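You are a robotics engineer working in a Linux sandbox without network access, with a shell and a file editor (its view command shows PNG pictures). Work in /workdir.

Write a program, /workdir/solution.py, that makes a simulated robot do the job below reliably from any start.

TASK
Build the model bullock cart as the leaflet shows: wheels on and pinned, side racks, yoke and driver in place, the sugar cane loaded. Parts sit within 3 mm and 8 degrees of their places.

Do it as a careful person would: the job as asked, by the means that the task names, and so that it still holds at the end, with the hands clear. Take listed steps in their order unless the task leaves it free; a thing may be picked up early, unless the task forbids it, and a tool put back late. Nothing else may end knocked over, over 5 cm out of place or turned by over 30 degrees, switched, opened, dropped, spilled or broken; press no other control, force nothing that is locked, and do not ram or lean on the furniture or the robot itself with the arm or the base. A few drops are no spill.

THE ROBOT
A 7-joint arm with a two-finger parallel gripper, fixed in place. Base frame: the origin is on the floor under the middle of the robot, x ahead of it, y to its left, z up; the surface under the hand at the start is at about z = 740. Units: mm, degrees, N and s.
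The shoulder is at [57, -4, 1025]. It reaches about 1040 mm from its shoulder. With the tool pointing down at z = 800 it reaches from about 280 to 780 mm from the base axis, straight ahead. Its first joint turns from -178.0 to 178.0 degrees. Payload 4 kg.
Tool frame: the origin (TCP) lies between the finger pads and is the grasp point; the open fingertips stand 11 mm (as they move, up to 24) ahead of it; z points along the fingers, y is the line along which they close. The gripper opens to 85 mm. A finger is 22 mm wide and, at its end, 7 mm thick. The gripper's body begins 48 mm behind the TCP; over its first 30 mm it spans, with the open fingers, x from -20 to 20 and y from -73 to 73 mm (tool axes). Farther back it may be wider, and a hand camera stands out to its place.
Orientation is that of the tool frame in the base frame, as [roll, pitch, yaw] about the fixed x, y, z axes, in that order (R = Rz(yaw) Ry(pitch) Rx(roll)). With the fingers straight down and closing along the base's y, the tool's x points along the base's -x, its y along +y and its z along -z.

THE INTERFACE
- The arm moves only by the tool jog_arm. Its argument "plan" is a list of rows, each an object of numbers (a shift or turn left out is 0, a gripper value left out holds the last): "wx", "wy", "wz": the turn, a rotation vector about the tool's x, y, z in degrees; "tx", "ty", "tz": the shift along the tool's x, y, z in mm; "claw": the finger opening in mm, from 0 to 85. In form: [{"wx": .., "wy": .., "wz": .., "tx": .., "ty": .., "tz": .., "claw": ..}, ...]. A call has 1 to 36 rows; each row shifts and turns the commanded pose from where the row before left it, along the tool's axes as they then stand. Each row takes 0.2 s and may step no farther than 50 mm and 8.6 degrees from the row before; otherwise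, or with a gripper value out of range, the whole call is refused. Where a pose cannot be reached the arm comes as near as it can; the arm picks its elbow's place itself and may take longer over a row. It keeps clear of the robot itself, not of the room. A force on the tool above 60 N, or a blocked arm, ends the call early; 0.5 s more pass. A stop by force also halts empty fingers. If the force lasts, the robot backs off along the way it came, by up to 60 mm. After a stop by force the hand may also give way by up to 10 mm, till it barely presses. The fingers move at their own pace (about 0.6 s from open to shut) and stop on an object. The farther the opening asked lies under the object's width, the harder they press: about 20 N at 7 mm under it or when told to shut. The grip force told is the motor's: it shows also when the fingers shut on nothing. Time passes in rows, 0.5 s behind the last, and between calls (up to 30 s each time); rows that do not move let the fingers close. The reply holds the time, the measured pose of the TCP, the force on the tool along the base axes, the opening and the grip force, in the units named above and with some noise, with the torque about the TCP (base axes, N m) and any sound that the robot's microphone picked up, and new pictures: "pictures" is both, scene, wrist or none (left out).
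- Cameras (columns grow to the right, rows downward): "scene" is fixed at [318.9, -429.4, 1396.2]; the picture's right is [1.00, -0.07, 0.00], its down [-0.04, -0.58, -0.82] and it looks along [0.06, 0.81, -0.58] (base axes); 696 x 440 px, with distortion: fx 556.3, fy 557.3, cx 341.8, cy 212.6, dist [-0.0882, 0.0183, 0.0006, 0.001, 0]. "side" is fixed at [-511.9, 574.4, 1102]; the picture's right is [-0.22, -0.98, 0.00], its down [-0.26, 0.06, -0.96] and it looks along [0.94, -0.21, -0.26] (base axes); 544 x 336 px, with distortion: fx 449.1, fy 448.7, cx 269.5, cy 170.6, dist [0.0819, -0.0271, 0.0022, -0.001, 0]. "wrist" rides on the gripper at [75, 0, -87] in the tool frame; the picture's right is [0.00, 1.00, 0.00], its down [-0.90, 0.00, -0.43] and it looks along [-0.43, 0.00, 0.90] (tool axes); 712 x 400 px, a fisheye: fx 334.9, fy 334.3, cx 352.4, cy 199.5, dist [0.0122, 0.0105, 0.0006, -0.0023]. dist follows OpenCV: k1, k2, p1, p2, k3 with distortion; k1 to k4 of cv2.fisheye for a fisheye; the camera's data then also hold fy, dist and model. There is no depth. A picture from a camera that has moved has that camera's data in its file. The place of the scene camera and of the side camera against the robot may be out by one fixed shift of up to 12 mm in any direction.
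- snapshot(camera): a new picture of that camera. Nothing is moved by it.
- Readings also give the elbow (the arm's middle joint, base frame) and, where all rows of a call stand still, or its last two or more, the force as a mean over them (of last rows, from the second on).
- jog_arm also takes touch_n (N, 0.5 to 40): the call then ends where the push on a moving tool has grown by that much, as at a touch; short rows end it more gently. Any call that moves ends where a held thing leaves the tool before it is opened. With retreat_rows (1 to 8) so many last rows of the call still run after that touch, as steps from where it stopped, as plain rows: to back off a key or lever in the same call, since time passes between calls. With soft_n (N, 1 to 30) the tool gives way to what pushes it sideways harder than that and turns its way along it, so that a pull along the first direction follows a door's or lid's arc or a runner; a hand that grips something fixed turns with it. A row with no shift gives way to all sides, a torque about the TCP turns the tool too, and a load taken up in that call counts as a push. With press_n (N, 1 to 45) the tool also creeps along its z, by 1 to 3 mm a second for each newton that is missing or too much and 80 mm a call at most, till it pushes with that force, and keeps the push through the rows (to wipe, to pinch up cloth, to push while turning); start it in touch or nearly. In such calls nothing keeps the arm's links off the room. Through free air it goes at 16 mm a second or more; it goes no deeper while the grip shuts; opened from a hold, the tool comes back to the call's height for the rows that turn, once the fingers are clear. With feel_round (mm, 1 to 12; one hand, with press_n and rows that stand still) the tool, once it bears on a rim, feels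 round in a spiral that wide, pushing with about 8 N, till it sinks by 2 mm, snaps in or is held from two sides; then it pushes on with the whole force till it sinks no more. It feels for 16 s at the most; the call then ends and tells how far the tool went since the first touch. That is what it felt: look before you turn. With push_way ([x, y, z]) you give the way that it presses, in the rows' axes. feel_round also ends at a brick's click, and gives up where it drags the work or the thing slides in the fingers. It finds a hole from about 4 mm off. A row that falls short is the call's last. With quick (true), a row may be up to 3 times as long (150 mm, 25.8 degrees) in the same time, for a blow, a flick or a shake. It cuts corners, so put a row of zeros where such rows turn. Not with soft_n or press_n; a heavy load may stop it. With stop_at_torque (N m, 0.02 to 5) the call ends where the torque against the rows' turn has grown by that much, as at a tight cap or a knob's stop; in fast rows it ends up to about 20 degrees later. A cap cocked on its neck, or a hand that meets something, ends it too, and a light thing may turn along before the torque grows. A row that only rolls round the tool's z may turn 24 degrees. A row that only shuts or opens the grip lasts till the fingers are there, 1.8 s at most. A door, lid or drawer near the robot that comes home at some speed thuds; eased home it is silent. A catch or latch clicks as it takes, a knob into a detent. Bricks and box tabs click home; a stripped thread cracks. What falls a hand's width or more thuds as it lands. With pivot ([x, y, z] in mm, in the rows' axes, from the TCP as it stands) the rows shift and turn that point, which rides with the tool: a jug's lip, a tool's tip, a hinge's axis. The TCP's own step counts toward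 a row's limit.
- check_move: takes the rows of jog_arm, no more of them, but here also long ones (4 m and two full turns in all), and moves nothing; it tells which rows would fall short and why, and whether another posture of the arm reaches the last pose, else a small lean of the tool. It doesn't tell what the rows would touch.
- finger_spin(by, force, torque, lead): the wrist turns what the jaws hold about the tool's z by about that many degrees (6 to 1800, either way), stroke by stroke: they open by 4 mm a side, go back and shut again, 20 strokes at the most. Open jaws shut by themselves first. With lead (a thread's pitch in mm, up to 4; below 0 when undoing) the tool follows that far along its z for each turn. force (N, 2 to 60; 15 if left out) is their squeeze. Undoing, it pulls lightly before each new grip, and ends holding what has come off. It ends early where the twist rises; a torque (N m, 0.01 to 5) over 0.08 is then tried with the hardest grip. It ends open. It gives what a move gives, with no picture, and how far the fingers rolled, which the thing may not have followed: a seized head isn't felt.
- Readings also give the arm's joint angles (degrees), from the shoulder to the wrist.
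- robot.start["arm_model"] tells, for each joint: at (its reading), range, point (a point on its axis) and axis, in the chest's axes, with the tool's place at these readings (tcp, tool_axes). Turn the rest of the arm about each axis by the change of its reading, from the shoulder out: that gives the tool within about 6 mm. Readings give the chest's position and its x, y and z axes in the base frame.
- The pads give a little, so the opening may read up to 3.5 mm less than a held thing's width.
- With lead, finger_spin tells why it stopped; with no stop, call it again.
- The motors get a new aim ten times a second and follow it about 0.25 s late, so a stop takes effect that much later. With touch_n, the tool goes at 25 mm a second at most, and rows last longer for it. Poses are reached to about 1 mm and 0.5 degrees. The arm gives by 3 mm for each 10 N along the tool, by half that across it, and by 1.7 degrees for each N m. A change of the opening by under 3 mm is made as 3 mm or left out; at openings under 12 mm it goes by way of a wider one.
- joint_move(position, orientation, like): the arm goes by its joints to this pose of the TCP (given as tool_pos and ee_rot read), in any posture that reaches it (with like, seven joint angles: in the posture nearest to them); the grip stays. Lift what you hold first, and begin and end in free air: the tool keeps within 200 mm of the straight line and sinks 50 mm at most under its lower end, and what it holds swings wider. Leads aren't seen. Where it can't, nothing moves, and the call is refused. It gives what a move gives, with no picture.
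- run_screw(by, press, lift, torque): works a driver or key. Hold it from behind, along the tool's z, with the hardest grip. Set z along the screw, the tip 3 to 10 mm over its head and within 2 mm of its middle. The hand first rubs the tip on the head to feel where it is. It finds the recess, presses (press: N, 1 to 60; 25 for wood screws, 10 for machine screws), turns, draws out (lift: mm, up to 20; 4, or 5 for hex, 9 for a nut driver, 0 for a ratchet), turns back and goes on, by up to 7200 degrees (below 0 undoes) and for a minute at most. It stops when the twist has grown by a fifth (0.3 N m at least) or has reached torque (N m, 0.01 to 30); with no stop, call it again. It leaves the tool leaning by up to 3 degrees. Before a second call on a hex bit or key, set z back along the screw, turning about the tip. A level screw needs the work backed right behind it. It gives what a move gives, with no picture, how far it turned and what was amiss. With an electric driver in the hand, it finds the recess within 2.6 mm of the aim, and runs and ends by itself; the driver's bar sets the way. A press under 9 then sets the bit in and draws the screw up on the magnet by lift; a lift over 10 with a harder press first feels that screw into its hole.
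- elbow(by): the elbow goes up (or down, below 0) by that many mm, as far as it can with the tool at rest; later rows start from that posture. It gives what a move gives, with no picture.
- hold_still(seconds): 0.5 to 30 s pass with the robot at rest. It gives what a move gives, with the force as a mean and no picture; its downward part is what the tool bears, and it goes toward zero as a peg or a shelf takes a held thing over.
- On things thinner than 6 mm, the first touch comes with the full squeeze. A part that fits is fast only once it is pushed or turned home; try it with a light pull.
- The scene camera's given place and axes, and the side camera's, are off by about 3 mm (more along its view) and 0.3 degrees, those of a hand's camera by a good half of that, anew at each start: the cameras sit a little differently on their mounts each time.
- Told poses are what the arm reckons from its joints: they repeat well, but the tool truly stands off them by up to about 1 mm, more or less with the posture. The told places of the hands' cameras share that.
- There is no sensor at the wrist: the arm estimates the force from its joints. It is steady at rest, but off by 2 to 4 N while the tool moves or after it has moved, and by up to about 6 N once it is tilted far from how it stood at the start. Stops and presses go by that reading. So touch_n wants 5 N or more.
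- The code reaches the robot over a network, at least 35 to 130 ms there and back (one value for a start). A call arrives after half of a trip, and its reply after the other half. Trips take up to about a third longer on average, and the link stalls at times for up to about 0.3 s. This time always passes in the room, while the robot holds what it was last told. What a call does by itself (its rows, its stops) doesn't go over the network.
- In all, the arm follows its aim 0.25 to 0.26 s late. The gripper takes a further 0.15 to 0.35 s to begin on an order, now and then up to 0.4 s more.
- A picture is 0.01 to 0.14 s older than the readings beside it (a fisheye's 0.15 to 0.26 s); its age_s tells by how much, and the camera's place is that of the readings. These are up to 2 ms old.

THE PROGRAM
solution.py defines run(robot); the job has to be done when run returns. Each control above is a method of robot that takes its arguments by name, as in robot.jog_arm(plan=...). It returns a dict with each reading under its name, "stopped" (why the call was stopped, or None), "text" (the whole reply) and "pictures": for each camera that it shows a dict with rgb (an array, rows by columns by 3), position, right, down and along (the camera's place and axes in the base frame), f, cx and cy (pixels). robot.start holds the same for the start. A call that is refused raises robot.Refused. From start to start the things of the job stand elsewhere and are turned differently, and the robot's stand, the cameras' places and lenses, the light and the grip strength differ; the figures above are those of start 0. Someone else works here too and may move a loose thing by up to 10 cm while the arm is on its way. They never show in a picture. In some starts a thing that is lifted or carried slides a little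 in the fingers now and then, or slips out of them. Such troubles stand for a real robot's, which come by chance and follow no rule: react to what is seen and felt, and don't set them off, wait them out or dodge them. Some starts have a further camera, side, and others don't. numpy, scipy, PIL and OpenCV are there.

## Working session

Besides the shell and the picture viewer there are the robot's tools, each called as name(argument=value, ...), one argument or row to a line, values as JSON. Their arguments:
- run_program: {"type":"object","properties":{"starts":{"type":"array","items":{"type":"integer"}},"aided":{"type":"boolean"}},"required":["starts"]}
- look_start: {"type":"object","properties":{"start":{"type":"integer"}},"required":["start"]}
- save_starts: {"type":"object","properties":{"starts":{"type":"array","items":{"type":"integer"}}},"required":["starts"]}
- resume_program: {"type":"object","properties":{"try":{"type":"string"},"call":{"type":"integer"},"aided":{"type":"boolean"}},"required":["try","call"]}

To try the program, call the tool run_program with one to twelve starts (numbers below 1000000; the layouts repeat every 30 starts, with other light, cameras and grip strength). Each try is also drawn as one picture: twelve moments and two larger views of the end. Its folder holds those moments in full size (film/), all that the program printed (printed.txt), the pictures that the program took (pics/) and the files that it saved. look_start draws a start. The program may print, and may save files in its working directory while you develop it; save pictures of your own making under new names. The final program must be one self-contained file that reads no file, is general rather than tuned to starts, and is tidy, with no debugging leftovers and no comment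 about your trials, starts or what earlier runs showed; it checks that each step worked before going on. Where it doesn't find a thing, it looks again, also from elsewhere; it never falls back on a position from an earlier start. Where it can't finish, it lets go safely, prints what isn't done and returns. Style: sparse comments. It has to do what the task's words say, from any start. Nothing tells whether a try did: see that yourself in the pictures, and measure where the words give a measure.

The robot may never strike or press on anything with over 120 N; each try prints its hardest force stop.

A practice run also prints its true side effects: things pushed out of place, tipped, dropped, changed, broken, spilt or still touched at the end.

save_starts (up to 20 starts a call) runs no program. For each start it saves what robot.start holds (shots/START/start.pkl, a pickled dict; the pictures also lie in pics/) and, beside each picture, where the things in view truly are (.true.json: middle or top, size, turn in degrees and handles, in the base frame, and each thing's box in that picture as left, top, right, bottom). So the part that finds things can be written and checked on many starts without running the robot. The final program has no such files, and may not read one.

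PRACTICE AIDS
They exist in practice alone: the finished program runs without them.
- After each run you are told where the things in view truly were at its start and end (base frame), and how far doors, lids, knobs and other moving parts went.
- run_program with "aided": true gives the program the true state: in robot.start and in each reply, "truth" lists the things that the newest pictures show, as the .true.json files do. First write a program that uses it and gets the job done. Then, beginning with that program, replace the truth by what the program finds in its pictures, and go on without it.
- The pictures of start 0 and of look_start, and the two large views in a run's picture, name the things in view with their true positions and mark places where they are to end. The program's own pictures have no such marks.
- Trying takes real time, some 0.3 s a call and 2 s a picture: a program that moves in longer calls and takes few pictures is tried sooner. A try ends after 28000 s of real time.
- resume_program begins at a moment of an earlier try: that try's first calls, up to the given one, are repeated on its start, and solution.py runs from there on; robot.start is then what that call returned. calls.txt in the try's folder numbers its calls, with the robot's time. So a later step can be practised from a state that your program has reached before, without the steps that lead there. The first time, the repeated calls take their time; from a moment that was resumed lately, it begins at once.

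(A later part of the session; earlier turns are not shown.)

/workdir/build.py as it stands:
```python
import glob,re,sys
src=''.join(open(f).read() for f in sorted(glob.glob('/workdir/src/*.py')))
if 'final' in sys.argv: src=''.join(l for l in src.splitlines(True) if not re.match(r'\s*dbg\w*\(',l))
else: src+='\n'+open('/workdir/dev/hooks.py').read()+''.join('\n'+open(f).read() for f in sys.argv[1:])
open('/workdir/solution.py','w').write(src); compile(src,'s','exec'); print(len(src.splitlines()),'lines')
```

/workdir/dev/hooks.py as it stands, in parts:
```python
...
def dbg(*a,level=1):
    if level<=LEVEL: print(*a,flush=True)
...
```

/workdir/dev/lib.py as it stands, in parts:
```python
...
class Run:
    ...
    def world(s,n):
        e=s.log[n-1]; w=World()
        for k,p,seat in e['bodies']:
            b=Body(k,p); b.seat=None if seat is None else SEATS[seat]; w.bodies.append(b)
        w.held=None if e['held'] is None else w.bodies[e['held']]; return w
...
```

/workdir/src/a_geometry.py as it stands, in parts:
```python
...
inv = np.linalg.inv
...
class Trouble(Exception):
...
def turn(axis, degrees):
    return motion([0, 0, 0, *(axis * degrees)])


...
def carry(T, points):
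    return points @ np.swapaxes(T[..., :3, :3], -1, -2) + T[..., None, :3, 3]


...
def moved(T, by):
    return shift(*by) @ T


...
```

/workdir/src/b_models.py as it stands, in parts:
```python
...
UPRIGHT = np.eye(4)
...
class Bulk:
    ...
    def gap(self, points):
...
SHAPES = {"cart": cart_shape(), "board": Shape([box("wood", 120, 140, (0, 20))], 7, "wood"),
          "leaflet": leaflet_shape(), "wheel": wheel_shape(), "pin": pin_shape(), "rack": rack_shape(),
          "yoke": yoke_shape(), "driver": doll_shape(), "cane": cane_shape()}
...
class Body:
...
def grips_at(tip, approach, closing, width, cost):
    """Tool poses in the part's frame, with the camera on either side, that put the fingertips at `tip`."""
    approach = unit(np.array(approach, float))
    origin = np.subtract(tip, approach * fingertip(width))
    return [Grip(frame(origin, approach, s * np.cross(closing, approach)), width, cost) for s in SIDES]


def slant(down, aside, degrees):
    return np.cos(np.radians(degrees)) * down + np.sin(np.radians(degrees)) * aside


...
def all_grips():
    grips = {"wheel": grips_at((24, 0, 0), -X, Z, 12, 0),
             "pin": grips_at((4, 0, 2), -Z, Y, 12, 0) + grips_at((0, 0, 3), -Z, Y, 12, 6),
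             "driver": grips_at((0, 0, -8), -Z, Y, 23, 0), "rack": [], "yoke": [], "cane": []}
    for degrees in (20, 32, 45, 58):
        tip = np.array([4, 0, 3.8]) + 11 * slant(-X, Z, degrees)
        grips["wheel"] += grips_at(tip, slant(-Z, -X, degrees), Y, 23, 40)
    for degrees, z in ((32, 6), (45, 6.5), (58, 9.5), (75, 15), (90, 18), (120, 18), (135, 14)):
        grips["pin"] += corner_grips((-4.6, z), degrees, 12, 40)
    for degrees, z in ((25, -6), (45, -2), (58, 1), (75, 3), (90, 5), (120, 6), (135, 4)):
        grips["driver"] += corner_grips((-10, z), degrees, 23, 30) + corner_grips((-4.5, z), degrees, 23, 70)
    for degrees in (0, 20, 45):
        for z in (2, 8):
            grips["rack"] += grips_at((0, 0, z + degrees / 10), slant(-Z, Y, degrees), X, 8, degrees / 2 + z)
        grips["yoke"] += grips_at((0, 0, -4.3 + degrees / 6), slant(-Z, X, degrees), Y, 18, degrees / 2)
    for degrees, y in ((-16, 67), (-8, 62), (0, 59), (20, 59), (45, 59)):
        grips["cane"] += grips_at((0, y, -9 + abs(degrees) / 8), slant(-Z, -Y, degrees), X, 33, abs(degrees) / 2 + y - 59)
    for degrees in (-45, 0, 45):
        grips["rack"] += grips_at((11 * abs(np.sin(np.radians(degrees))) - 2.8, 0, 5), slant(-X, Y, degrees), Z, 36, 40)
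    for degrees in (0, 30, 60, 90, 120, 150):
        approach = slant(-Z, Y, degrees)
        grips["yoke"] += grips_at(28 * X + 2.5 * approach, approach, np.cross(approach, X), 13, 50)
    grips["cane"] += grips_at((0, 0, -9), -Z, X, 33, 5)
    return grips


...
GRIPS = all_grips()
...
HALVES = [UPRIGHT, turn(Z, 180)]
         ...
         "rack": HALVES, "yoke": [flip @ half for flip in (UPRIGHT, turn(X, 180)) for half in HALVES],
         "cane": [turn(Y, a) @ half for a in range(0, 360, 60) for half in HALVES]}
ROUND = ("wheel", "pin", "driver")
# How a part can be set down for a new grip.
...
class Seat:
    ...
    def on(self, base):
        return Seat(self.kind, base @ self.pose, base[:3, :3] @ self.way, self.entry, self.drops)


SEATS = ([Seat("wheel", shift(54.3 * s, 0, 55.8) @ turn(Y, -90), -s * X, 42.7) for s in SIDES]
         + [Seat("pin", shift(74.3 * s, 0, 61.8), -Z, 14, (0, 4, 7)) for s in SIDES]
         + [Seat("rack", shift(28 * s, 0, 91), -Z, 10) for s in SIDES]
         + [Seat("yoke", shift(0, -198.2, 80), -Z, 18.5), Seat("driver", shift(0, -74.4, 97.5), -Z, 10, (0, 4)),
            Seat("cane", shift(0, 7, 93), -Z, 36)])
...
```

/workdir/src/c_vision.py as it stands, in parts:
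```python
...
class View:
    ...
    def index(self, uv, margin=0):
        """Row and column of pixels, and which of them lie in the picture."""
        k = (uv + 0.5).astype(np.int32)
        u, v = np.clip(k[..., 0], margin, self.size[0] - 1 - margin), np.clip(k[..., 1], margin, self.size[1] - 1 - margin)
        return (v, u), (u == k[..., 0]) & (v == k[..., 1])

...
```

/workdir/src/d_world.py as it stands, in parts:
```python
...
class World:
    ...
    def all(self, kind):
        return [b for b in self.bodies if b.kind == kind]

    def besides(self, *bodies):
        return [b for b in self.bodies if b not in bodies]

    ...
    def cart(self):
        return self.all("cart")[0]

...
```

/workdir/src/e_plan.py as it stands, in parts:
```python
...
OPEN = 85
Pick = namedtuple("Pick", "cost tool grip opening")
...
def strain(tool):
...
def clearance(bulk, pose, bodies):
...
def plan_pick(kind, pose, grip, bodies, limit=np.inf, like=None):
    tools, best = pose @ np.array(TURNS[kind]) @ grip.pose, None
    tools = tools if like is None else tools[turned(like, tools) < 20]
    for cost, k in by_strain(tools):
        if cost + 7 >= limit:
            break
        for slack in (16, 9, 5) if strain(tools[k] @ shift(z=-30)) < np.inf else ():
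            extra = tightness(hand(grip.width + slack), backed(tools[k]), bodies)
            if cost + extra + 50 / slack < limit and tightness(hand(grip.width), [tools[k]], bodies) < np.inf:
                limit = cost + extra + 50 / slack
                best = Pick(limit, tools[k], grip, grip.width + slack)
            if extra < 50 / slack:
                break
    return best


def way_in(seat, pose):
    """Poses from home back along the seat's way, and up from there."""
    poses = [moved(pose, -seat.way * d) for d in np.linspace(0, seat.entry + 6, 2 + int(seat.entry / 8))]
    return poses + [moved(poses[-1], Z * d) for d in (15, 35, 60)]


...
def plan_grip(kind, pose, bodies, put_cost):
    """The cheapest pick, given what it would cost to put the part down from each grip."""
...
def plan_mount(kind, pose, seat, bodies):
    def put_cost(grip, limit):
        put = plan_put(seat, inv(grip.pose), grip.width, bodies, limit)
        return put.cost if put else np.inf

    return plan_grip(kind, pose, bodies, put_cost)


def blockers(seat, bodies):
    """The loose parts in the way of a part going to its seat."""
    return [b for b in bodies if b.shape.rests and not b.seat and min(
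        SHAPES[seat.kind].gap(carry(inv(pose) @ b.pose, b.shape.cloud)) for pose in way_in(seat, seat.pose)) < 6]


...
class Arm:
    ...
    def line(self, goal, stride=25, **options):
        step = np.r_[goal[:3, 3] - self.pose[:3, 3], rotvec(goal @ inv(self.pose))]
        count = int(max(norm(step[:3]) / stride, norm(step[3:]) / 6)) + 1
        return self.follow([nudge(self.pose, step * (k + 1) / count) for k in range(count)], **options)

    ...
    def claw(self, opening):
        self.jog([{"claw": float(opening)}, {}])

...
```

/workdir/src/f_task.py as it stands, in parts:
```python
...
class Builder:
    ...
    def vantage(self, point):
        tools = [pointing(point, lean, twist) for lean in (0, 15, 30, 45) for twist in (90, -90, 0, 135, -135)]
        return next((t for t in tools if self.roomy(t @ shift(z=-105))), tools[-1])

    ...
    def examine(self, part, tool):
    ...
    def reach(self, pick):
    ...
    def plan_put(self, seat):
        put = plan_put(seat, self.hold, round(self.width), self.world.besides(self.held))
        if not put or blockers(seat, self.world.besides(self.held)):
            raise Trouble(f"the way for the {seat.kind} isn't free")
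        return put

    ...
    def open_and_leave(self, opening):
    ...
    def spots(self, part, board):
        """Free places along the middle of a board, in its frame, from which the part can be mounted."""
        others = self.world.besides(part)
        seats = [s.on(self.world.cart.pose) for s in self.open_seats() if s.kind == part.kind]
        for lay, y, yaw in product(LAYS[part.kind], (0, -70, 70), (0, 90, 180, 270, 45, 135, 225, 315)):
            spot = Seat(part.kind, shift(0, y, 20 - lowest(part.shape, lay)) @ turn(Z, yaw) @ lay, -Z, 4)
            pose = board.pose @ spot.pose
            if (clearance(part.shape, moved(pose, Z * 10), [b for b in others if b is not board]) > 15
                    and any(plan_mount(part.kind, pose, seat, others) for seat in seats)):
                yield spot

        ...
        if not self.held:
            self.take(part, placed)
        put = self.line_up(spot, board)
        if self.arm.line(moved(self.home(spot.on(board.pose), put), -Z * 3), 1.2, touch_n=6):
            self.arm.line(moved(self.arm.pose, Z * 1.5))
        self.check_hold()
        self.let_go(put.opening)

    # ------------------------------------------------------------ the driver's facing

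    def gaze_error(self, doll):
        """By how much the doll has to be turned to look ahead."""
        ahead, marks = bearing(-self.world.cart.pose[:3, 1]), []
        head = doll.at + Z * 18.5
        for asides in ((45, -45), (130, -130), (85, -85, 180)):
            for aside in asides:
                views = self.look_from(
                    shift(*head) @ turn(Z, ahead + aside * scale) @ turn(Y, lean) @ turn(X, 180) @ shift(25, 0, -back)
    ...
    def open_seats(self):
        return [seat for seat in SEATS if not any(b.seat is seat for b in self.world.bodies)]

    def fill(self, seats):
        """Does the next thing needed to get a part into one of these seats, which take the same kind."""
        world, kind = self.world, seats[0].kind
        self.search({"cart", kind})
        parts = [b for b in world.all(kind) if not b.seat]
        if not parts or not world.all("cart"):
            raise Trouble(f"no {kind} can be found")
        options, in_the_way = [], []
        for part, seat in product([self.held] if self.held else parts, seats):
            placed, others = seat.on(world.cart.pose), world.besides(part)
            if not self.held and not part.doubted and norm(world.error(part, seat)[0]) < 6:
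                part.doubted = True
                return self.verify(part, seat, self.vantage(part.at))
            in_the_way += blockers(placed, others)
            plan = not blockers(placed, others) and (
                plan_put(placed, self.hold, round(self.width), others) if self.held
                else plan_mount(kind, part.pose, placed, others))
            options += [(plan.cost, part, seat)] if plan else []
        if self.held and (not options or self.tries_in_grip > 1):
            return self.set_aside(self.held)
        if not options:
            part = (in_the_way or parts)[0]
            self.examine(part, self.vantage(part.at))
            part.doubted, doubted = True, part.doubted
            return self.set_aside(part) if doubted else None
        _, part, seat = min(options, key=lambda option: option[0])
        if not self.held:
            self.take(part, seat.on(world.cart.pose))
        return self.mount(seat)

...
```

```bash
cd /workdir; cat > dev/t23.py <<'E'
exec(open('/workdir/dev/lib.py').read())
r=Run('009_start3'); w=r.world(73)
part=[b for b in w.all('wheel') if not b.seat][0]
seat=[s for s in SEATS[:2] if not any(b.seat is s for b in w.bodies)][0].on(w.cart.pose)
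others=w.besides(part)
for b in w.bodies: print(b.kind,(inv(w.cart.pose)@b.pose)[:3,3])
print('blockers',[b.kind for b in blockers(seat,others)])
g=GRIPS['wheel'][0]
print(plan_put(seat,inv(g.pose),g.width,others))
for b in others:
    p=plan_put(seat,inv(g.pose),g.width,[o for o in others if o is not b])
    if p: print('without',b.kind,p.cost)
print(plan_mount('wheel',part.pose,seat,others))
E
python dev/t23.py
```

```text
cart [ 0. -0.  0.]
board [221.3 -74.9   0.2]
board [-380.2  -88.    -2.4]
leaflet [-70.1 128.7  -1.8]
cane [283.4  -6.   25.9]
rack [131.1 -22.   32.6]
rack [191.4 -16.1  30.5]
wheel [-54.2  -0.   55.9]
wheel [-420.1  -37.4   45.3]
yoke [ 192.2 -152.7   33.6]
driver [ 117.1 -262.3   28.5]
pin [-420.6 -163.2   17.9]
pin [-316.7 -262.6   11.3]
blockers []
None
without cart 8.19186850584442
None
```

```bash
cd /workdir; python - <<'E'
def edit(p,*pairs):
    s=open(p).read()
    for a,b in pairs:
        assert s.count(a)==1,(s.count(a),a)
        s=s.replace(a,b)
    open(p,'w').write(s)
open('dev/ed.py','w').write('''def edit(p,*pairs):
    p='/workdir/'+p; s=open(p).read()
    for a,b in pairs:
        assert s.count(a)==1,(s.count(a),a)
        s=s.replace(a,b)
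    open(p,'w').write(s)
def between(p,a,b,new):
    p='/workdir/'+p; s=open(p).read(); assert s.count(a)==1,(s.count(a),a); i=s.index(a); j=s.index(b,i+len(a)); open(p,'w').write(s[:i]+new+s[j:])
''')
edit('src/b_models.py',
 ('grips_at((24, 0, 0), -X, Z, 12, 0)','grips_at((28, 0, 0), -X, Z, 12, 0)'),
 ('"rack": [], "yoke": [], "cane": []}','"rack": [], "yoke": [], "cane": [], "cart": []}'),
 ('''        grips["yoke"] += grips_at((0, 0, -4.3''','''        grips["cart"] += grips_at((0, -72, 67 + degrees / 6), slant(-Z, Y, degrees), X, 74, degrees / 2)
        grips["yoke"] += grips_at((0, 0, -4.3'''),
 ('''for half in HALVES]}
ROUND''','''for half in HALVES], "cart": [UPRIGHT]}
ROUND'''))
edit('src/e_plan.py',
 ('best = Pick(limit, tools[k], grip, grip.width + slack)','best = Pick(limit, tools[k], grip, min(grip.width + slack, OPEN))'),
 ('''    """The loose parts in the way of a part going to its seat."""
    return [b for b in bodies if b.shape.rests and not b.seat and min(
        SHAPES[seat.kind].gap(carry(inv(pose) @ b.pose, b.shape.cloud)) for pose in way_in(seat, seat.pose)) < 6]
''','''    """What is in the way of a part going to its seat."""
    sideways = seat.way @ Z > -0.5
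    return [b for b in bodies if (b.shape.rests or sideways and b.kind != "cart") and not b.seat and min(
        SHAPES[seat.kind].gap(carry(inv(pose) @ b.pose, b.shape.cloud)) for pose in way_in(seat, seat.pose)) < 6]


def serving_cost(seats, cart_pose, bodies):
    """What it costs to serve the seats from plain grips, with the cart at this pose and no loose part in the way."""
    fixed, total = [Body("cart", cart_pose)] + [b for b in bodies if b.kind in ("board", "leaflet")], 0
    for seat in (seat.on(cart_pose) for seat in seats):
        cost = np.inf
        for grip in GRIPS[seat.kind] if not blockers(seat, fixed) else ():
            put = grip.cost < 30 and plan_put(seat, inv(grip.pose), grip.width, fixed, cost)
            cost = put.cost if put else cost
        total += cost
    return total
'''))
edit('src/f_task.py',
 ('''        seats = [s.on(self.world.cart.pose) for s in self.open_seats() if s.kind == part.kind]
''','''        cart = self.world.cart.pose
        seats = [s.on(cart) for s in self.open_seats() if s.kind == part.kind and serving_cost([s], cart, others) < np.inf]
'''),
 ('''                    and any(plan_mount(part.kind, pose, seat, others) for seat in seats)):''',
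  '''                    and (not seats or any(plan_mount(part.kind, pose, seat, others) for seat in seats))):'''),
 ('''    # ------------------------------------------------------------ the driver's facing
''','''    def draw_cart(self, seats):
        """Draws the cart by its deck to a place where these seats can be served."""
        arm, world, cart = self.arm, self.world, self.world.cart
        self.examine(cart, self.vantage(carry(cart.pose, np.array([[0, -72, 80]]))[0]))
        others = [b for b in world.besides(cart) if not b.seat]
        pick, options = plan_grip("cart", cart.pose, others, lambda grip, limit: 0), []
        for distance, heading in product((30, 55, 80) if pick else (), range(0, 360, 30)):
            by = turn(Z, heading)[:3, 0] * distance
            if strain(moved(pick.tool, by)) < np.inf and all(
                    clearance(cart.shape, moved(cart.pose, by * share + 5 * Z), others) > 2 for share in (0.5, 1)):
                options.append((serving_cost(seats, moved(cart.pose, by), others) + distance / 3, by))
        cost, by = min(options, key=lambda option: option[0], default=(np.inf, None))
        if cost == np.inf:
            raise Trouble("the cart stands where it can't be built on")
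        dbg("DRAW", by)
        self.reach(pick)
        arm.claw(0)
        arm.line(moved(arm.pose, by), 5, touch_n=15)
        world.put(cart, moved(cart.pose, (arm.pose - pick.tool)[:3, 3] * (1, 1, 0)))
        self.open_and_leave(OPEN)

    # ------------------------------------------------------------ the driver's facing
'''),
 ('''        if not options:
            part = (in_the_way or parts)[0]
''','''        if not options and serving_cost(seats, world.cart.pose, world.bodies) == np.inf:
            return self.draw_cart(seats)
        if not options:
            part = (in_the_way or parts)[0]
'''))
E
python build.py; cat dev/t15.py; ls dev
```

```text
1792 lines
exec(open('/workdir/dev/lib.py').read())
for st in map(int,sys.argv[1:]):
    w=World(); w.bodies=[Body(k,p) for k,p in pickle.load(open(f'/workdir/dev/world{st}.pkl','rb'))]
    for b in w.all('pin'):
        if b.pose[2,2]<-.5: b.pose=stood_up('pin',b.pose); b.pose[2,3]=760
    for seat in SEATS:
        S=seat.on(w.cart.pose)
        for b in [b for b in w.all(seat.kind) if not b.seat]:
            t0=time.time(); p=plan_mount(b.kind,b.pose,S,w.besides(b))
            blk=[o.kind for o in w.besides(b,w.cart) if not o.seat and min(b.shape.gap(carry(inv(q)@o.pose,o.shape.cloud)) for q in way_in(S,S.pose))<4]
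            if p:
                u=plan_put(S,inv(p.grip.pose),p.grip.width,w.besides(b)); T=S.pose@u.turn@p.grip.pose
                print(st,b.kind,'cost %.0f grip %d open %d slope %.0f roll %.0f | put %.0f drop %d open %d slope %.0f roll %.0f'%(p.cost,[g is p.grip for g in GRIPS[b.kind]].index(True),p.opening,angle(p.tool[:3,2],-Z),wrist_roll(p.tool),u.cost,u.drop,u.opening,angle(T[:3,2],-Z),wrist_roll(T)),blk,'%.1fs'%(time.time()-t0))
                break
            else: print(st,b.kind,'NONE',blk,b.at.round(),'%.1fs'%(time.time()-t0))
        b.pose=S.pose; b.seat=seat
base0.py
base1.py
cal10.pkl
cal2.pkl
cal21.pkl
cal28.pkl
cal4.pkl
cal6.pkl
collect.py
colours.pkl
crop.py
ed.py
fits.pkl
hooks.py
lib.py
m1.py
m2.py
m3.py
m4.py
m5.py
m6.py
m7.py
mont.py
show.py
t1.py
t10.py
t11.py
t12.py
t13.py
t14.py
t15.py
t16.py
t17.py
t18.py
t19.py
t2.py
t20.py
t21.py
t22.py
t23.py
t3.py
t4.py
t5.py
t6.py
t7.py
t8.py
t9.py
tab2.py
vis0.py
world10.pkl
world12.pkl
world2.pkl
world21.pkl
world28.pkl
world4.pkl
world6.pkl
x0.npy
x1.npy
```

run_program(
  starts=[3,21],
  aided=true,
)

```text
start 3: the program ran to its end; ended at 1163 s after 707 calls; force stops 0; side effects: none; picture: runs/010_start3/film.png
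truly, at the start (base frame, mm): model cart with bullocks middle [552.0, 321.0, 786.0], turned -29.0 degrees; cart wheel middle [336.0, 612.0, 788.0], turned -45.0 degrees; brass linch pin middle [247.0, 523.0, 760.0], turned -45.0 degrees; cart wheel middle [350.0, 362.0, 782.0], turned 142.0 degrees; brass linch pin middle [252.0, 380.0, 754.0], turned -2.0 degrees; side rack middle [738.0, 237.0, 773.0], turned -40.0 degrees; side rack middle [784.0, 199.0, 773.0], turned -40.0 degrees; yoke middle [690.0, 101.0, 774.0], turned -40.0 degrees; driver doll middle [560.0, 76.0, 770.0], turned 89.0 degrees; sugar cane bundle middle [846.0, 140.0, 780.0], turned -40.0 degrees; wheel board middle [329.0, 548.0, 750.0], turned -45.0 degrees
truly, at the end (base frame, mm): model cart with bullocks middle [549.0, 321.0, 786.0], turned -29.0 degrees; cart wheel middle [640.0, 373.0, 795.0], turned -29.0 degrees; brass linch pin middle [658.0, 364.0, 802.0], turned -71.0 degrees; cart wheel middle [547.0, 425.0, 795.0], turned 151.0 degrees; brass linch pin middle [530.0, 435.0, 802.0], turned 95.0 degrees; side rack middle [617.0, 386.0, 831.0], turned -29.0 degrees; side rack middle [568.0, 413.0, 831.0], turned -29.0 degrees; yoke middle [497.0, 227.0, 820.0], turned -29.0 degrees; driver doll middle [556.0, 335.0, 838.0], turned -29.0 degrees; sugar cane bundle middle [596.0, 403.0, 833.0], turned -29.0 degrees; wheel board middle [329.0, 548.0, 750.0], turned -45.0 degrees
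0.4 -0.1  0.1]
  seeming 146 0.75 [-1.7 -0.2  1.1 -0.4 -0.   0.1]
  track 147 k 0 1.24/1.24 [-0.  -0.   0.1 -0.   0.1 -0. ] err [ 1.2  0.7 -0.1] tilt 1/60
  track 148 k 0 1.32/1.32 [-0.   0.   0.1 -0.   0.1 -0. ] err [1.1 1.7 0.1] tilt 0/59
locate cart 148 [593.  399.8 738.1] 0.11 0.87 0.83 0.99 err [ 1.3  0.2 -1.4] tilt 0/0
  track 149 k 1 1.09/0.95 [-1.3  0.  10.  -0.   8.8  0. ] err [1.1 1.8 0. ] tilt 0/59
  SLID
locate cart 148,149 [592.8 399.7 737.9] 0.18 0.83 0.79 0.90 err [ 1.1 -0.1 -1.9] tilt 0/0
PUT cane call 683 drop 0 open 46 slope 16 roll 19 cost 32
  peck [0. 0.] left -0.2 [ 0.3 -0.2] False
locate cane 150,151 [596.3 403.8 831.7] 0.25 0.73 0.72 0.84 err [ 0.3  0.8 -1.3] tilt 2/60
locate cart 150,151 [593.  399.4 738.1] 0.39 0.89 0.86 0.95 err [ 1.5 -0.3 -1.5] tilt 0/0
  seated? cane [ 0.4 -2.   0.6] 2.0
locate cart 152,153 [593.3 400.3 738. ] 0.49 0.83 0.80 0.92 err [ 1.5  0.4 -1.9] tilt 0/0
final cane 152,153 [595.9 404.1 831.9] 0.24 0.76 0.71 0.82 err [-0.1  1.1 -1.1] tilt 2/60
  seated? cane [ 0.4 -2.4  0.9] 2.2
locate cane 154,155 [596.1 404.  830.9] 0.26 0.81 0.79 0.76 err [ 0.1  1.  -2.1] tilt 2/60
locate cart 154,155 [592.6 400.2 738.9] 0.49 0.84 0.82 0.96 err [ 1.2  0.1 -1.2] tilt 0/0
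  seated? cane [ 0.7 -1.9 -1. ] 1.9
final rack 152,153 [617.3 387.1 828.8] 0.36 0.81 0.54 0.95 err [ 0.3  1.1 -2.2] tilt 1/0
  seated? rack [-0.6  0.6 -1. ] 1.0
final rack 152,153 [569.2 413.8 828.7] 0.31 0.79 0.55 0.98 err [ 1.2  0.8 -2.3] tilt 2/0
  seated? rack [ 0.5  0.7 -1.4] 2.1
final wheel 152,153 [546.7 426.3 793.5] 0.18 0.78 0.49 0.89 err [-0.3  1.3 -1.5] tilt 90/8
  seated? wheel [ 1.2  0.7 -1.5] 0.1
final wheel 152,153 [640.9 374.  793.4] 0.20 0.79 0.47 0.91 err [ 0.9  1.  -1.6] tilt 90/8
  seated? wheel [ 0.4  0.6 -1. ] 0.1
final yoke 152,153 [496.1 225.9 817.3] 0.40 0.95 0.36 0.92 err [-0.9 -1.1 -2.7] tilt 1/0
  seated? yoke [-0.3 -0.9 -1.3] 1.0
final driver 152,153 [556.5 335.3 835.7] 0.26 0.67 0.50 0.89 err [ 0.5  0.3 -2.3] tilt 0/0
  seated? driver [-0.6  0.2 -0.6] 0.3
final pin 152,153 [529.7 436.7 799.2] 0.13 0.91 0.80 0.90 err [-0.3  1.7 -2.8] tilt 0/6
  seated? pin [ 1.3  1.5 -1.9] 0.3
locate pin 156,157 [530.  435.2 798.7] 0.30 0.83 0.42 0.76 err [ 0.   0.2 -3.3] tilt 1/6
locate cart 156,157 [594.7 398.2 738.3] 0.39 0.95 0.92 0.79 err [ 2.8 -1.6 -1.6] tilt 1/0
  seated? pin [ 0.4  1.1 -0.7] 1.4
final pin 152,153 [658.4 364.5 801.2] 0.16 0.66 0.38 0.93 err [ 0.4  0.5 -0.8] tilt 0/7
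  seated? pin [-1.6  1.3  0.4] 0.3
The cart is built.

start 21: the program ran to its end; ended at 437 s after 241 calls; force stops 0; side effects: none; picture: runs/010_start21/film.png
truly, at the start (base frame, mm): model cart with bullocks middle [517.0, 308.0, 786.0], turned -52.0 degrees; cart wheel middle [321.0, 308.0, 754.0], turned -52.0 degrees; brass linch pin middle [212.0, 488.0, 760.0], turned -45.0 degrees; cart wheel middle [467.0, 457.0, 752.0], turned 85.0 degrees; brass linch pin middle [211.0, 338.0, 754.0], turned -31.0 degrees; side rack middle [686.0, 210.0, 773.0], turned -40.0 degrees; side rack middle [732.0, 172.0, 773.0], turned -40.0 degrees; yoke middle [638.0, 74.0, 774.0], turned -40.0 degrees; driver doll middle [612.0, -33.0, 770.0], turned 127.0 degrees; sugar cane bundle middle [794.0, 113.0, 780.0], turned -40.0 degrees; load board middle [713.0, 109.0, 754.0], turned -40.0 degrees
truly, at the end (base frame, mm): model cart with bullocks middle [537.0, 273.0, 786.0], turned -60.0 degrees; cart wheel middle [324.0, 307.0, 752.0], turned -84.0 degrees; brass linch pin middle [212.0, 488.0, 760.0], turned -45.0 degrees; cart wheel middle [588.0, 365.0, 795.0], turned -60.0 degrees; brass linch pin middle [211.0, 338.0, 754.0], turned -31.0 degrees; side rack middle [695.0, 202.0, 773.0], turned -42.0 degrees; side rack middle [740.0, 162.0, 773.0], turned -42.0 degrees; yoke middle [641.0, 69.0, 774.0], turned -43.0 degrees; driver doll middle [612.0, -33.0, 770.0], turned 127.0 degrees; sugar cane bundle middle [799.0, 101.0, 780.0], turned -42.0 degrees

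PUT wheel call 154 drop 0 open 35 slope 47 roll 40 cost 25
  touch-down -0.9 True
locate cart 42 [613.9 317.9 738.5] 0.07 0.98 0.97 0.94 err [ 3.7 -7.5 -1.5] tilt 0/0
  push 7.0 gained 4.2 [ 1.6 -2.3 -0.8]
  track 43 k 0 1.69/1.69 [ 0.2  0.1  0.1 -0.1  0.2 -0.1] err [ 0.8 -1.  -0.5] tilt 89/145
  touch-down 0.1 True
locate cart 44 [614.  317.4 738.6] 0.07 0.98 0.97 0.92 err [ 3.9 -8.  -1.3] tilt 0/0
  push 7.0 gained 6.9 [ 0.  -0.5  0.1]
locate cart 45 [613.2 319.  738.5] 0.10 0.93 0.90 0.88 err [ 2.8 -5.9 -1.2] tilt 0/0
  push 38.3 gained 34.8 [-0.5  1.9 -0.1]
locate cart 46 [616.4 316.7 738.3] 0.10 0.95 0.93 0.84 err [ 3.6 -5.2 -1.3] tilt 0/0
  push 3.5 gained -0.3 [ 3.8 -1.9 -0.4]
locate cart 47 [617.8 313.9 738.4] 0.10 0.95 0.92 0.84 err [ 3.8 -4.6 -1.1] tilt 0/0
  push 3.8 gained 0.0 [ 1.7 -2.6  0.1]
locate wheel 48,49 [588.3 365.  794.4] 0.52 0.92 0.76 0.74 err [ 0.3  0.  -0.6] tilt 89/145
locate cart 48,49 [617.6 313.6 737.2] 0.32 0.98 0.94 0.76 err [ 4.  -5.8 -2.5] tilt 0/0
  seated? wheel [-5.3  0.5  1. ] 0.6
Trying again: the wheel doesn't sit right
locate rack 50,51,52 [740.4 161.8 766.5] 0.23 0.87 0.85 0.99 err [ 0.4 -0.2 -6.5] tilt 0/0
locate wheel 53,54 [587.4 366.1 794.4] 0.36 0.88 0.75 0.84 err [-0.6  1.1 -0.6] tilt 90/145
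locate cart 53,54 [614.2 319.9 738.8] 0.59 0.87 0.83 0.96 err [ 0.3  0.8 -1.1] tilt 0/0
  seated? wheel [ 0.9  0.  -0.2] 0.4
locate cane 55,56 [812.9 102.4 767.8] 0.11 0.59 0.34 0.78 err [ 13.9   1.4 -12.2] tilt 10/0
locate cart 55,56 [614.  320.6 738.9] 0.70 0.81 0.78 0.98 err [ 0.3  1.1 -1. ] tilt 0/0
Trying again: the cart stands where it can't be built on
locate cart 60,61 [614.  320.6 739.1] 0.71 0.89 0.85 0.96 err [ 0.2  1.3 -0.8] tilt 0/0
Trying again: the cart stands where it can't be built on
locate wheel 65,66 [321.9 308.1 751.2] 0.24 0.96 0.95 0.96 err [-2.1  1.1 -0.8] tilt 0/90
locate cart 65,66 [614.2 320.4 738.9] 0.71 0.89 0.85 0.97 err [ 0.4  1.1 -1.1] tilt 0/0
Trying again: the cart stands where it can't be built on
locate cart 70,71 [614.  320.7 739.2] 0.71 0.89 0.85 0.96 err [ 0.2  1.3 -0.7] tilt 0/0
Trying again: the cart stands where it can't be built on
locate rack 72,73,74 [693.9 204.1 771.9] 0.56 0.80 0.70 0.97 err [-1.1  2.1 -1.1] tilt 1/0
locate cart 75,76 [614.2 320.4 739.1] 0.71 0.88 0.85 0.97 err [ 0.3  1.1 -0.9] tilt 0/0
Trying again: the cart stands where it can't be built on
Not done (the cart stands where it can't be built on); still to fit: wheel, pin, pin, rack, rack, yoke, driver, cane
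```

```bash
cd /workdir; cat > dev/p.sh <<'E'
#!/bin/bash
# p.sh RUN [all]
f=/workdir/runs/$1/printed.txt
if [ "$2" = all ]; then cut -c1-150 $f; else grep -vE "^(found|locate|final|preclose)|track [0-9]+ k 0|closed|off grip" $f | cut -c1-130; fi
E
chmod +x dev/p.sh; dev/p.sh 010_start3
```

```text
PICK wheel call 16 t 62 grip 0 open 28 slope 0 roll 0 cost 4
  seeming 9 0.87 [-0.1 -0.4  1.2  0.5 -0.1  0.1]
PUT wheel call 30 drop 0 open 24 slope 0 roll 19 cost 13
  touch-down -0.5 True
  push 7.0 gained 7.8 [-0.1 -0.1 -0.1]
  push 37.4 gained 37.6 [ 0.1 -0.3 -0.1]
  seated? wheel [ 0.1 -0.1 -1.1] 0.1
PICK wheel call 52 t 134 grip 1 open 28 slope 0 roll -21 cost 4
  seeming 20 0.88 [-0.7 -0.3  0.7  0.5  0.   0.1]
PUT wheel call 64 drop 0 open 24 slope 15 roll 42 cost 25
  touch-down -0.2 True
  push 7.0 gained 7.6 [ 0.  -0.4 -0.2]
  push 37.6 gained 37.8 [-0.2  0.   0.1]
  seated? wheel [-0.3 -0.1 -0.3] 0.6
PICK pin call 86 t 233 grip 0 open 28 slope 0 roll -6 cost 5
  seeming 31 0.92 [-0.3  0.1  0.4 -0.1 -0.9 -0. ]
PUT pin call 98 drop 0 open 24 slope 1 roll 100 cost 34
  peck [0. 0.] left 2.2 [0.3 0.4] True
  seated? pin [0.  0.7 1. ] 1.3
PICK pin call 115 t 298 grip 0 open 28 slope 0 roll -80 cost 10
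  seeming 40 0.96 [-0.2 -0.   0.4 -0.  -0.5  0. ]
PUT pin call 131 drop 0 open 24 slope 1 roll -55 cost 45
  peck [0. 0.] left 2.9 [ 0.3 -0.5] True
  peck [0.8 0. ] left 2.8 [-0.   0.4] False
  peck [0.4 0.7] left 14.9 [ 0.7 -0.3] True
  peck [-0.4  0.7] left 2.9 [ 0.9 -0.2] False
  peck [-0.8  0. ] left 2.9 [0.5 0.4] True
  peck [-0.4 -0.7] left 2.8 [-0.1  0.4] True
  peck [ 0.4 -0.7] left 2.8 [-0.1 -0.3] False
  peck [1.6 0. ] left 15.8 [-0.1  0.3] True
  peck [1.3 0.9] left 15.2 [-0.3 -0.5] True
  peck [0.5 1.5] left 16.0 [0.2 0.4] True
  peck [-0.5  1.5] left 2.8 [-0.  -0.8] True
  peck [-1.3  0.9] left 2.9 [ 0.5 -0.1] True
  peck [-1.6  0. ] left 2.8 [-0.4  0.5] True
  peck [-1.3 -0.9] left 2.8 [0.3 0.7] True
  peck [-0.5 -1.5] left 2.8 [-0.5  0.5] False
  peck [ 0.5 -1.5] left 3.1 [-0.3  0.5] True
  peck [ 1.3 -0.9] left 15.4 [-0.2  0.7] True
Trying again: the pin doesn't go in
PUT pin call 240 drop 0 open 24 slope 1 roll -57 cost 43
  peck [0. 0.] left 3.1 [ 0.4 -0.1] True
  peck [0.8 0. ] left 3.2 [-0.1 -0. ] True
  peck [0.4 0.7] left 3.1 [ 0.2 -0.2] False
  peck [-0.4  0.7] left 2.9 [-0.2 -0.5] False
  peck [-0.8  0. ] left 2.9 [-0.2 -0.4] True
  peck [-0.4 -0.7] left 2.9 [ 0.4 -0.2] False
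  peck [ 0.4 -0.7] left 3.1 [0.3 0.4] True
  peck [1.6 0. ] left 16.3 [0.5 0.3] True
  peck [1.3 0.9] left 16.3 [ 1.2 -0.2] True
  peck [0.5 1.5] left 15.6 [ 0.4 -1.2] True
  peck [-0.5  1.5] left 16.1 [0.4 0.1] True
  peck [-1.3  0.9] left 3.0 [ 0.8 -0.4] True
  peck [-1.6  0. ] left 2.8 [0.7 0.2] False
  peck [-1.3 -0.9] left 3.1 [0.4 0.5] True
  peck [-0.5 -1.5] left 3.1 [0.2 0.6] False
  peck [ 0.5 -1.5] left 16.9 [ 1.3 -1.1] True
  peck [ 1.3 -0.9] left 16.7 [0.9 0.9] True
Trying again: the pin doesn't go in
ASIDE pin [[ 0.  0.  1.]
 [ 0.  0. 34.]]
PUT pin call 345 drop 0 open 24 slope 0 roll -4 cost 7
PICK pin call 354 t 685 grip 0 open 28 slope 0 roll -5 cost 5
  seeming 57 0.90 [-0.4  0.1  0.2  0.1 -0.7  0. ]
PUT pin call 370 drop 0 open 24 slope 1 roll -57 cost 39
  peck [0. 0.] left 0.6 [0.3 0.8] False
  seated? pin [0.8 1.1 2.3] 0.9
Trying again: the pin doesn't sit right
  seated? pin [ 33.5   2.2 -43. ] 152.2
Trying again: the pin doesn't sit right
Trying again: the pin isn't where it was
  seated? pin [-0.6  2.   0.7] 0.4
PICK rack call 417 t 826 grip 7 open 24 slope 20 roll 49 cost 8
  seeming 81 0.91 [-0.2 -0.   0.1  0.1 -0.6 -0.2]
PUT rack call 434 drop 0 open 14 slope 20 roll 30 cost 19
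  peck [0. 0.] left 0.2 [-0.2  0. ] False
  seated? rack [-3.6  0.1  2.5] 9.6
Trying again: the rack doesn't sit right
  seated? rack [ 0.2  0.1 -0.3] 2.0
PICK rack call 461 t 907 grip 7 open 24 slope 20 roll 47 cost 8
  seeming 95 0.89 [-0.2 -0.   0.   0.  -0.3 -0. ]
PUT rack call 477 drop 0 open 14 slope 21 roll 35 cost 20
  peck [0. 0.] left 0.4 [ 0. -0.] False
  seated? rack [3.4 0.  1.4] 10.1
Trying again: the rack doesn't sit right
  seated? rack [-0.6  0.   0.8] 2.4
PICK yoke call 504 t 988 grip 0 open 34 slope 1 roll -49 cost 5
  seeming 109 0.93 [-0.1 -0.1 -0.3  1.   0.1  0.1]
PUT yoke call 520 drop 0 open 30 slope 0 roll -54 cost 21
  peck [0. 0.] left 17.8 [-0.3 -0.3] True
  peck [0.8 0. ] left 17.5 [-0.4 -0.9] True
  peck [0.4 0.7] left 18.3 [-0.4 -0.5] True
  peck [-0.4  0.7] left 17.4 [ 0.2 -0.9] True
  peck [-0.8  0. ] left 17.9 [ 0.5 -0.1] True
  peck [-0.4 -0.7] left 18.0 [0.1 0.2] True
  peck [ 0.4 -0.7] left 1.0 [-0.3 -0.1] True
  seated? yoke [ 0.7 -0.2  1.4] 0.2
PICK driver call 573 t 1097 grip 0 open 39 slope 0 roll -1 cost 5
  seeming 118 0.85 [-0.5 -0.1  0.5 -0.2  0.2  0. ]
PUT driver call 591 drop 0 open 35 slope 0 roll -60 cost 9
  peck [0. 0.] left 0.7 [-0.2 -0.2] False
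  seated? driver [-0.2 -0.3  0.7] 0.2
  gaze -80.13700190591885 0.16
  gaze -80.13700190591885 0.19
  seated? driver [-0.7 -0.1  0.7] 0.4
  gaze -0.14107605895890174 0.20
ASIDE cane [[ 0.  0.  1.]
 [ 0.  0. 35.]]
PICK cane call 648 t 1269 grip 6 open 49 slope 20 roll 58 cost 9
  seeming 139 0.81 [-0.7  0.4  1.8  0.8 -1.1  0.9]
PUT cane call 661 drop 0 open 46 slope 20 roll 45 cost 17
PICK cane call 670 t 1318 grip 1 open 49 slope 16 roll 41 cost 9
  seeming 146 0.75 [-1.7 -0.2  1.1 -0.4 -0.   0.1]
  track 149 k 1 1.09/0.95 [-1.3  0.  10.  -0.   8.8  0. ] err [1.1 1.8 0. ] tilt 0/59
  SLID
PUT cane call 683 drop 0 open 46 slope 16 roll 19 cost 32
  peck [0. 0.] left -0.2 [ 0.3 -0.2] False
  seated? cane [ 0.4 -2.   0.6] 2.0
  seated? cane [ 0.4 -2.4  0.9] 2.2
  seated? cane [ 0.7 -1.9 -1. ] 1.9
  seated? rack [-0.6  0.6 -1. ] 1.0
  seated? rack [ 0.5  0.7 -1.4] 2.1
  seated? wheel [ 1.2  0.7 -1.5] 0.1
  seated? wheel [ 0.4  0.6 -1. ] 0.1
  seated? yoke [-0.3 -0.9 -1.3] 1.0
  seated? driver [-0.6  0.2 -0.6] 0.3
  seated? pin [ 1.3  1.5 -1.9] 0.3
  seated? pin [ 0.4  1.1 -0.7] 1.4
  seated? pin [-1.6  1.3  0.4] 0.3
The cart is built.
```

```bash
cd /workdir; dev/p.sh 010_start21 all | head -95
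```

```text
found cart 1,2,3,4,5 [586.8 365.3 739.1] 1.26 0.93 0.91 0.88 err [ 0.   1.1 -0.7] tilt 0/0
found board 1,2,3,4,5 [290.9 513.5 740.1] 1.69 0.94 0.94 0.96 err [-2.1  0.5 -9.9] tilt 0/0
found board 1,2,3,4,5 [712.3 112.2 739.9] 2.23 0.82 0.81 1.00 err [ 419.3 -400.8  -10.1] tilt 0/0
found leaflet 1,2,3,4,5 [628.4 460.4 739.7] 1.15 0.83 0.78 0.54 
found cane 1,2,3,4,5 [800.7 118.4 770.8] 0.18 0.79 0.78 0.82 err [ 6.7  5.4 -9.2] tilt 6/0
found rack 1,2,3,4,5 [685.6 211.8 770.8] 0.65 0.80 0.80 0.91 err [-0.4  1.8 -2.2] tilt 1/0
found rack 1,2,3,4,5 [732.2 174.2 771.4] 0.23 0.78 0.76 0.98 err [ 0.2  2.2 -1.6] tilt 1/0
found wheel 1,2,3,4,5 [465.1 459.6 750.7] 0.73 0.89 0.88 0.90 err [-1.9  2.6 -1.3] tilt 1/90
found wheel 1,2,3,4,5 [319.5 309.2 753. ] 0.89 0.88 0.82 0.92 err [-1.5  1.2 -1. ] tilt 8/98
found yoke 1,2,3,4,5 [637.4  76.7 774.6] 0.80 0.91 0.52 0.94 err [-0.6  2.7  0.6] tilt 6/0
found driver 1,2,3,4,5 [612.2 -30.1 768.6] 0.38 0.84 0.69 0.98 err [ 0.2  2.9 -1.4] tilt 0/0
found pin 1,2,3,4,5 [210.3 488.8 762.2] 0.30 0.98 0.86 0.99 err [-1.7  0.8  2.2] tilt 0/0
found pin 1,2,3,4,5 [208.4 338.9 753.1] 0.56 0.84 0.83 0.96 err [-2.6  0.9 -0.9] tilt 0/0
locate wheel 6,7 [467.8 457.9 750.3] 0.55 0.91 0.88 0.83 err [ 0.8  0.9 -1.7] tilt 1/90
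PICK wheel call 16 t 67 grip 7 open 39 slope 45 roll -129 cost 25
preclose wheel 6,7,8 [468.8 456.9 748.1] 0.74 0.89 0.87 0.66 err [-0.2  0.9 -3.9] tilt 1/90
  closed 0.0
Trying again: the fingers didn't close on the wheel
locate wheel 9,10,11 [477.3 446.1 752.2] 0.86 0.91 0.83 0.95 err [-2.7  1.1  0.2] tilt 1/90
locate wheel 12,13 [480.5 445.2 750.5] 0.55 0.95 0.80 0.88 err [ 0.5  0.2 -1.5] tilt 0/90
PICK wheel call 43 t 120 grip 7 open 39 slope 45 roll -127 cost 24
preclose wheel 12,13,14 [480.6 444.9 749.8] 0.73 0.93 0.79 0.84 err [-0.4  0.9 -2.2] tilt 1/90
  closed 24.2
  off grip [-3.1  0.8  2.  -0.3 -0.5 -0.3]
  seeming 15 0.83 [ 0.4  0.1  1.4  0.2 -0.1 -0.2]
Trying again: the wheel slipped out of the fingers
found wheel 16,17,18 [478.5 440.8 751.2] 0.86 0.90 0.80 0.93 err [-2.5  1.8 -0.8] tilt 2/90
locate wheel 19,20 [480.4 440.2 751.9] 0.55 0.93 0.78 0.86 err [-0.6  1.2 -0.1] tilt 1/90
PICK wheel call 71 t 176 grip 7 open 39 slope 45 roll -128 cost 24
preclose wheel 19,20,21 [481.7 439.7 749.1] 0.74 0.93 0.81 0.83 err [-0.3  0.7 -2.9] tilt 0/90
  closed 23.0
  off grip [-2.3 -0.7  4.   0.   0.5  0. ]
  seeming 22 0.80 [ 0.3 -0.4  0.1  0.2 -0.1 -0. ]
  track 23 k 0 1.69/1.69 [-0.  0. -0. -0. -0.  0.] err [-0.7  0.5 -2.6] tilt 0/90
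  track 24 k 0 1.75/1.75 [-0.  0. -0. -0. -0. -0.] err [ 1.1 -1.2 -0.3] tilt 90/161
locate cart 24 [593.4 353.4 738. ] 0.20 0.98 0.95 0.68 err [ 2.9 -6.1 -2.1] tilt 1/0
  track 25 k 0 1.72/1.72 [-0.  0. -0. -0. -0.  0.] err [ 1.2 -0.7 -0.8] tilt 89/161
locate cart 25 [595.5 351.3 737.3] 0.21 0.97 0.95 0.72 err [ 5.  -8.2 -2.7] tilt 0/0
  track 26 k 0 1.48/1.48 [-0.3  0.1 -0.2 -0.  -0.4 -0. ] err [ 0.5 -1.4 -1.3] tilt 90/160
locate cart 25,26 [593.  354.2 738.9] 0.18 0.92 0.87 0.69 err [ 2.9 -5.1 -1.5] tilt 1/0
PUT wheel call 89 drop 0 open 35 slope 45 roll 60 cost 24
  touch-down -1.5 True
locate cart 27 [595.7 346.  739.1] 0.06 0.99 0.99 0.86 err [ 4.  -8.5 -1.4] tilt 0/0
  push 7.0 gained -1.2 [ 2.2 -7.4 -0.6]
  track 28 k 0 1.71/1.71 [-0.3  0.1 -0.3 -0.1 -0.5 -0.1] err [ 0.3 -1.1 -0.8] tilt 89/160
  touch-down -0.4 True
locate cart 29 [601.9 337.6 738.4] 0.06 0.98 0.97 0.89 err [ 5.  -8.8 -1.8] tilt 0/0
  push 7.0 gained -4.8 [ 8.4 -7.1 -0.5]
  track 30 k 0 1.70/1.70 [-0.2  0.1 -0.2 -0.1 -0.4 -0.1] err [ 1.2 -0.8 -1.3] tilt 90/159
  touch-down 11.6 True
locate cart 31 [606.  330.1 739.1] 0.08 0.97 0.96 0.87 err [ 3.6 -7.3 -1.4] tilt 0/0
  push 7.0 gained -1.7 [ 5.  -6.6  0.4]
  track 32 k 0 1.81/1.81 [-0.   0.1 -0.1 -0.1 -0.  -0.1] err [ 0.4 -1.4 -0.8] tilt 90/160
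  touch-down 0.4 True
locate cart 33 [608.6 325.5 738.9] 0.06 0.99 0.98 0.84 err [ 3.5 -8.9 -1.5] tilt 0/0
  push 7.0 gained -3.4 [ 3.5 -4.4  0.1]
  track 34 k 0 1.69/1.69 [-0.1  0.1 -0.1 -0.1 -0.1 -0.1] err [ 0.3 -0.5 -0.8] tilt 90/160
  touch-down -0.1 True
locate cart 35 [613.3 317.3 738.8] 0.06 0.99 0.98 0.82 err [ 3.4 -8.8 -1.5] tilt 0/0
  push 7.0 gained -3.0 [ 5.5 -7.6 -0.1]
  track 36 k 0 1.67/1.67 [ 0.3  0.2  0.1 -0.2  0.4 -0.1] err [ 0.4 -1.5 -0.9] tilt 90/160
Trying again: the wheel doesn't go onto the axle
locate rack 37,38,39 [689.8 207.7 772.2] 0.27 0.66 0.62 0.78 err [-1.2  1.7 -0.8] tilt 2/0
  track 40 k 0 1.69/1.69 [ 0.3  0.1  0.2 -0.1  0.5 -0.1] err [ 1.2 -1.1 -0.5] tilt 90/160
locate cart 40 [612.7 320.  737.2] 0.22 0.99 0.98 0.70 err [ 2.5 -5.4 -2.7] tilt 0/0
  track 41 k 0 1.68/1.68 [ 0.2  0.2  0.1 -0.2  0.4 -0.1] err [ 0.5 -0.8 -0.3] tilt 89/145
locate cart 40,41 [612.5 320.8 738.9] 0.18 0.93 0.86 0.65 err [ 2.7 -5.3 -1.4] tilt 1/0
PUT wheel call 154 drop 0 open 35 slope 47 roll 40 cost 25
  touch-down -0.9 True
locate cart 42 [613.9 317.9 738.5] 0.07 0.98 0.97 0.94 err [ 3.7 -7.5 -1.5] tilt 0/0
  push 7.0 gained 4.2 [ 1.6 -2.3 -0.8]
  track 43 k 0 1.69/1.69 [ 0.2  0.1  0.1 -0.1  0.2 -0.1] err [ 0.8 -1.  -0.5] tilt 89/145
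  touch-down 0.1 True
locate cart 44 [614.  317.4 738.6] 0.07 0.98 0.97 0.92 err [ 3.9 -8.  -1.3] tilt 0/0
  push 7.0 gained 6.9 [ 0.  -0.5  0.1]
locate cart 45 [613.2 319.  738.5] 0.10 0.93 0.90 0.88 err [ 2.8 -5.9 -1.2] tilt 0/0
  push 38.3 gained 34.8 [-0.5  1.9 -0.1]
locate cart 46 [616.4 316.7 738.3] 0.10 0.95 0.93 0.84 err [ 3.6 -5.2 -1.3] tilt 0/0
  push 3.5 gained -0.3 [ 3.8 -1.9 -0.4]
locate cart 47 [617.8 313.9 738.4] 0.10 0.95 0.92 0.84 err [ 3.8 -4.6 -1.1] tilt 0/0
  push 3.8 gained 0.0 [ 1.7 -2.6  0.1]
locate wheel 48,49 [588.3 365.  794.4] 0.52 0.92 0.76 0.74 err [ 0.3  0.  -0.6] tilt 89/145
locate cart 48,49 [617.6 313.6 737.2] 0.32 0.98 0.94 0.76 err [ 4.  -5.8 -2.5] tilt 0/0
  seated? wheel [-5.3  0.5  1. ] 0.6
Trying again: the wheel doesn't sit right
locate rack 50,51,52 [740.4 161.8 766.5] 0.23 0.87 0.85 0.99 err [ 0.4 -0.2 -6.5] tilt 0/0
locate wheel 53,54 [587.4 366.1 794.4] 0.36 0.88 0.75 0.84 err [-0.6  1.1 -0.6] tilt 90/145
locate cart 53,54 [614.2 319.9 738.8] 0.59 0.87 0.83 0.96 err [ 0.3  0.8 -1.1] tilt 0/0
  seated? wheel [ 0.9  0.  -0.2] 0.4
locate cane 55,56 [812.9 102.4 767.8] 0.11 0.59 0.34 0.78 err [ 13.9   1.4 -12.2] tilt 10/0
locate cart 55,56 [614.  320.6 738.9] 0.70 0.81 0.78 0.98 err [ 0.3  1.1 -1. ] tilt 0/0
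Trying again: the cart stands where it can't be built on
locate cart 60,61 [614.  320.6 739.1] 0.71 0.89 0.85 0.96 err [ 0.2  1.3 -0.8] tilt 0/0
Trying again: the cart stands where it can't be built on
locate wheel 65,66 [321.9 308.1 751.2] 0.24 0.96 0.95 0.96 err [-2.1  1.1 -0.8] tilt 0/90
```

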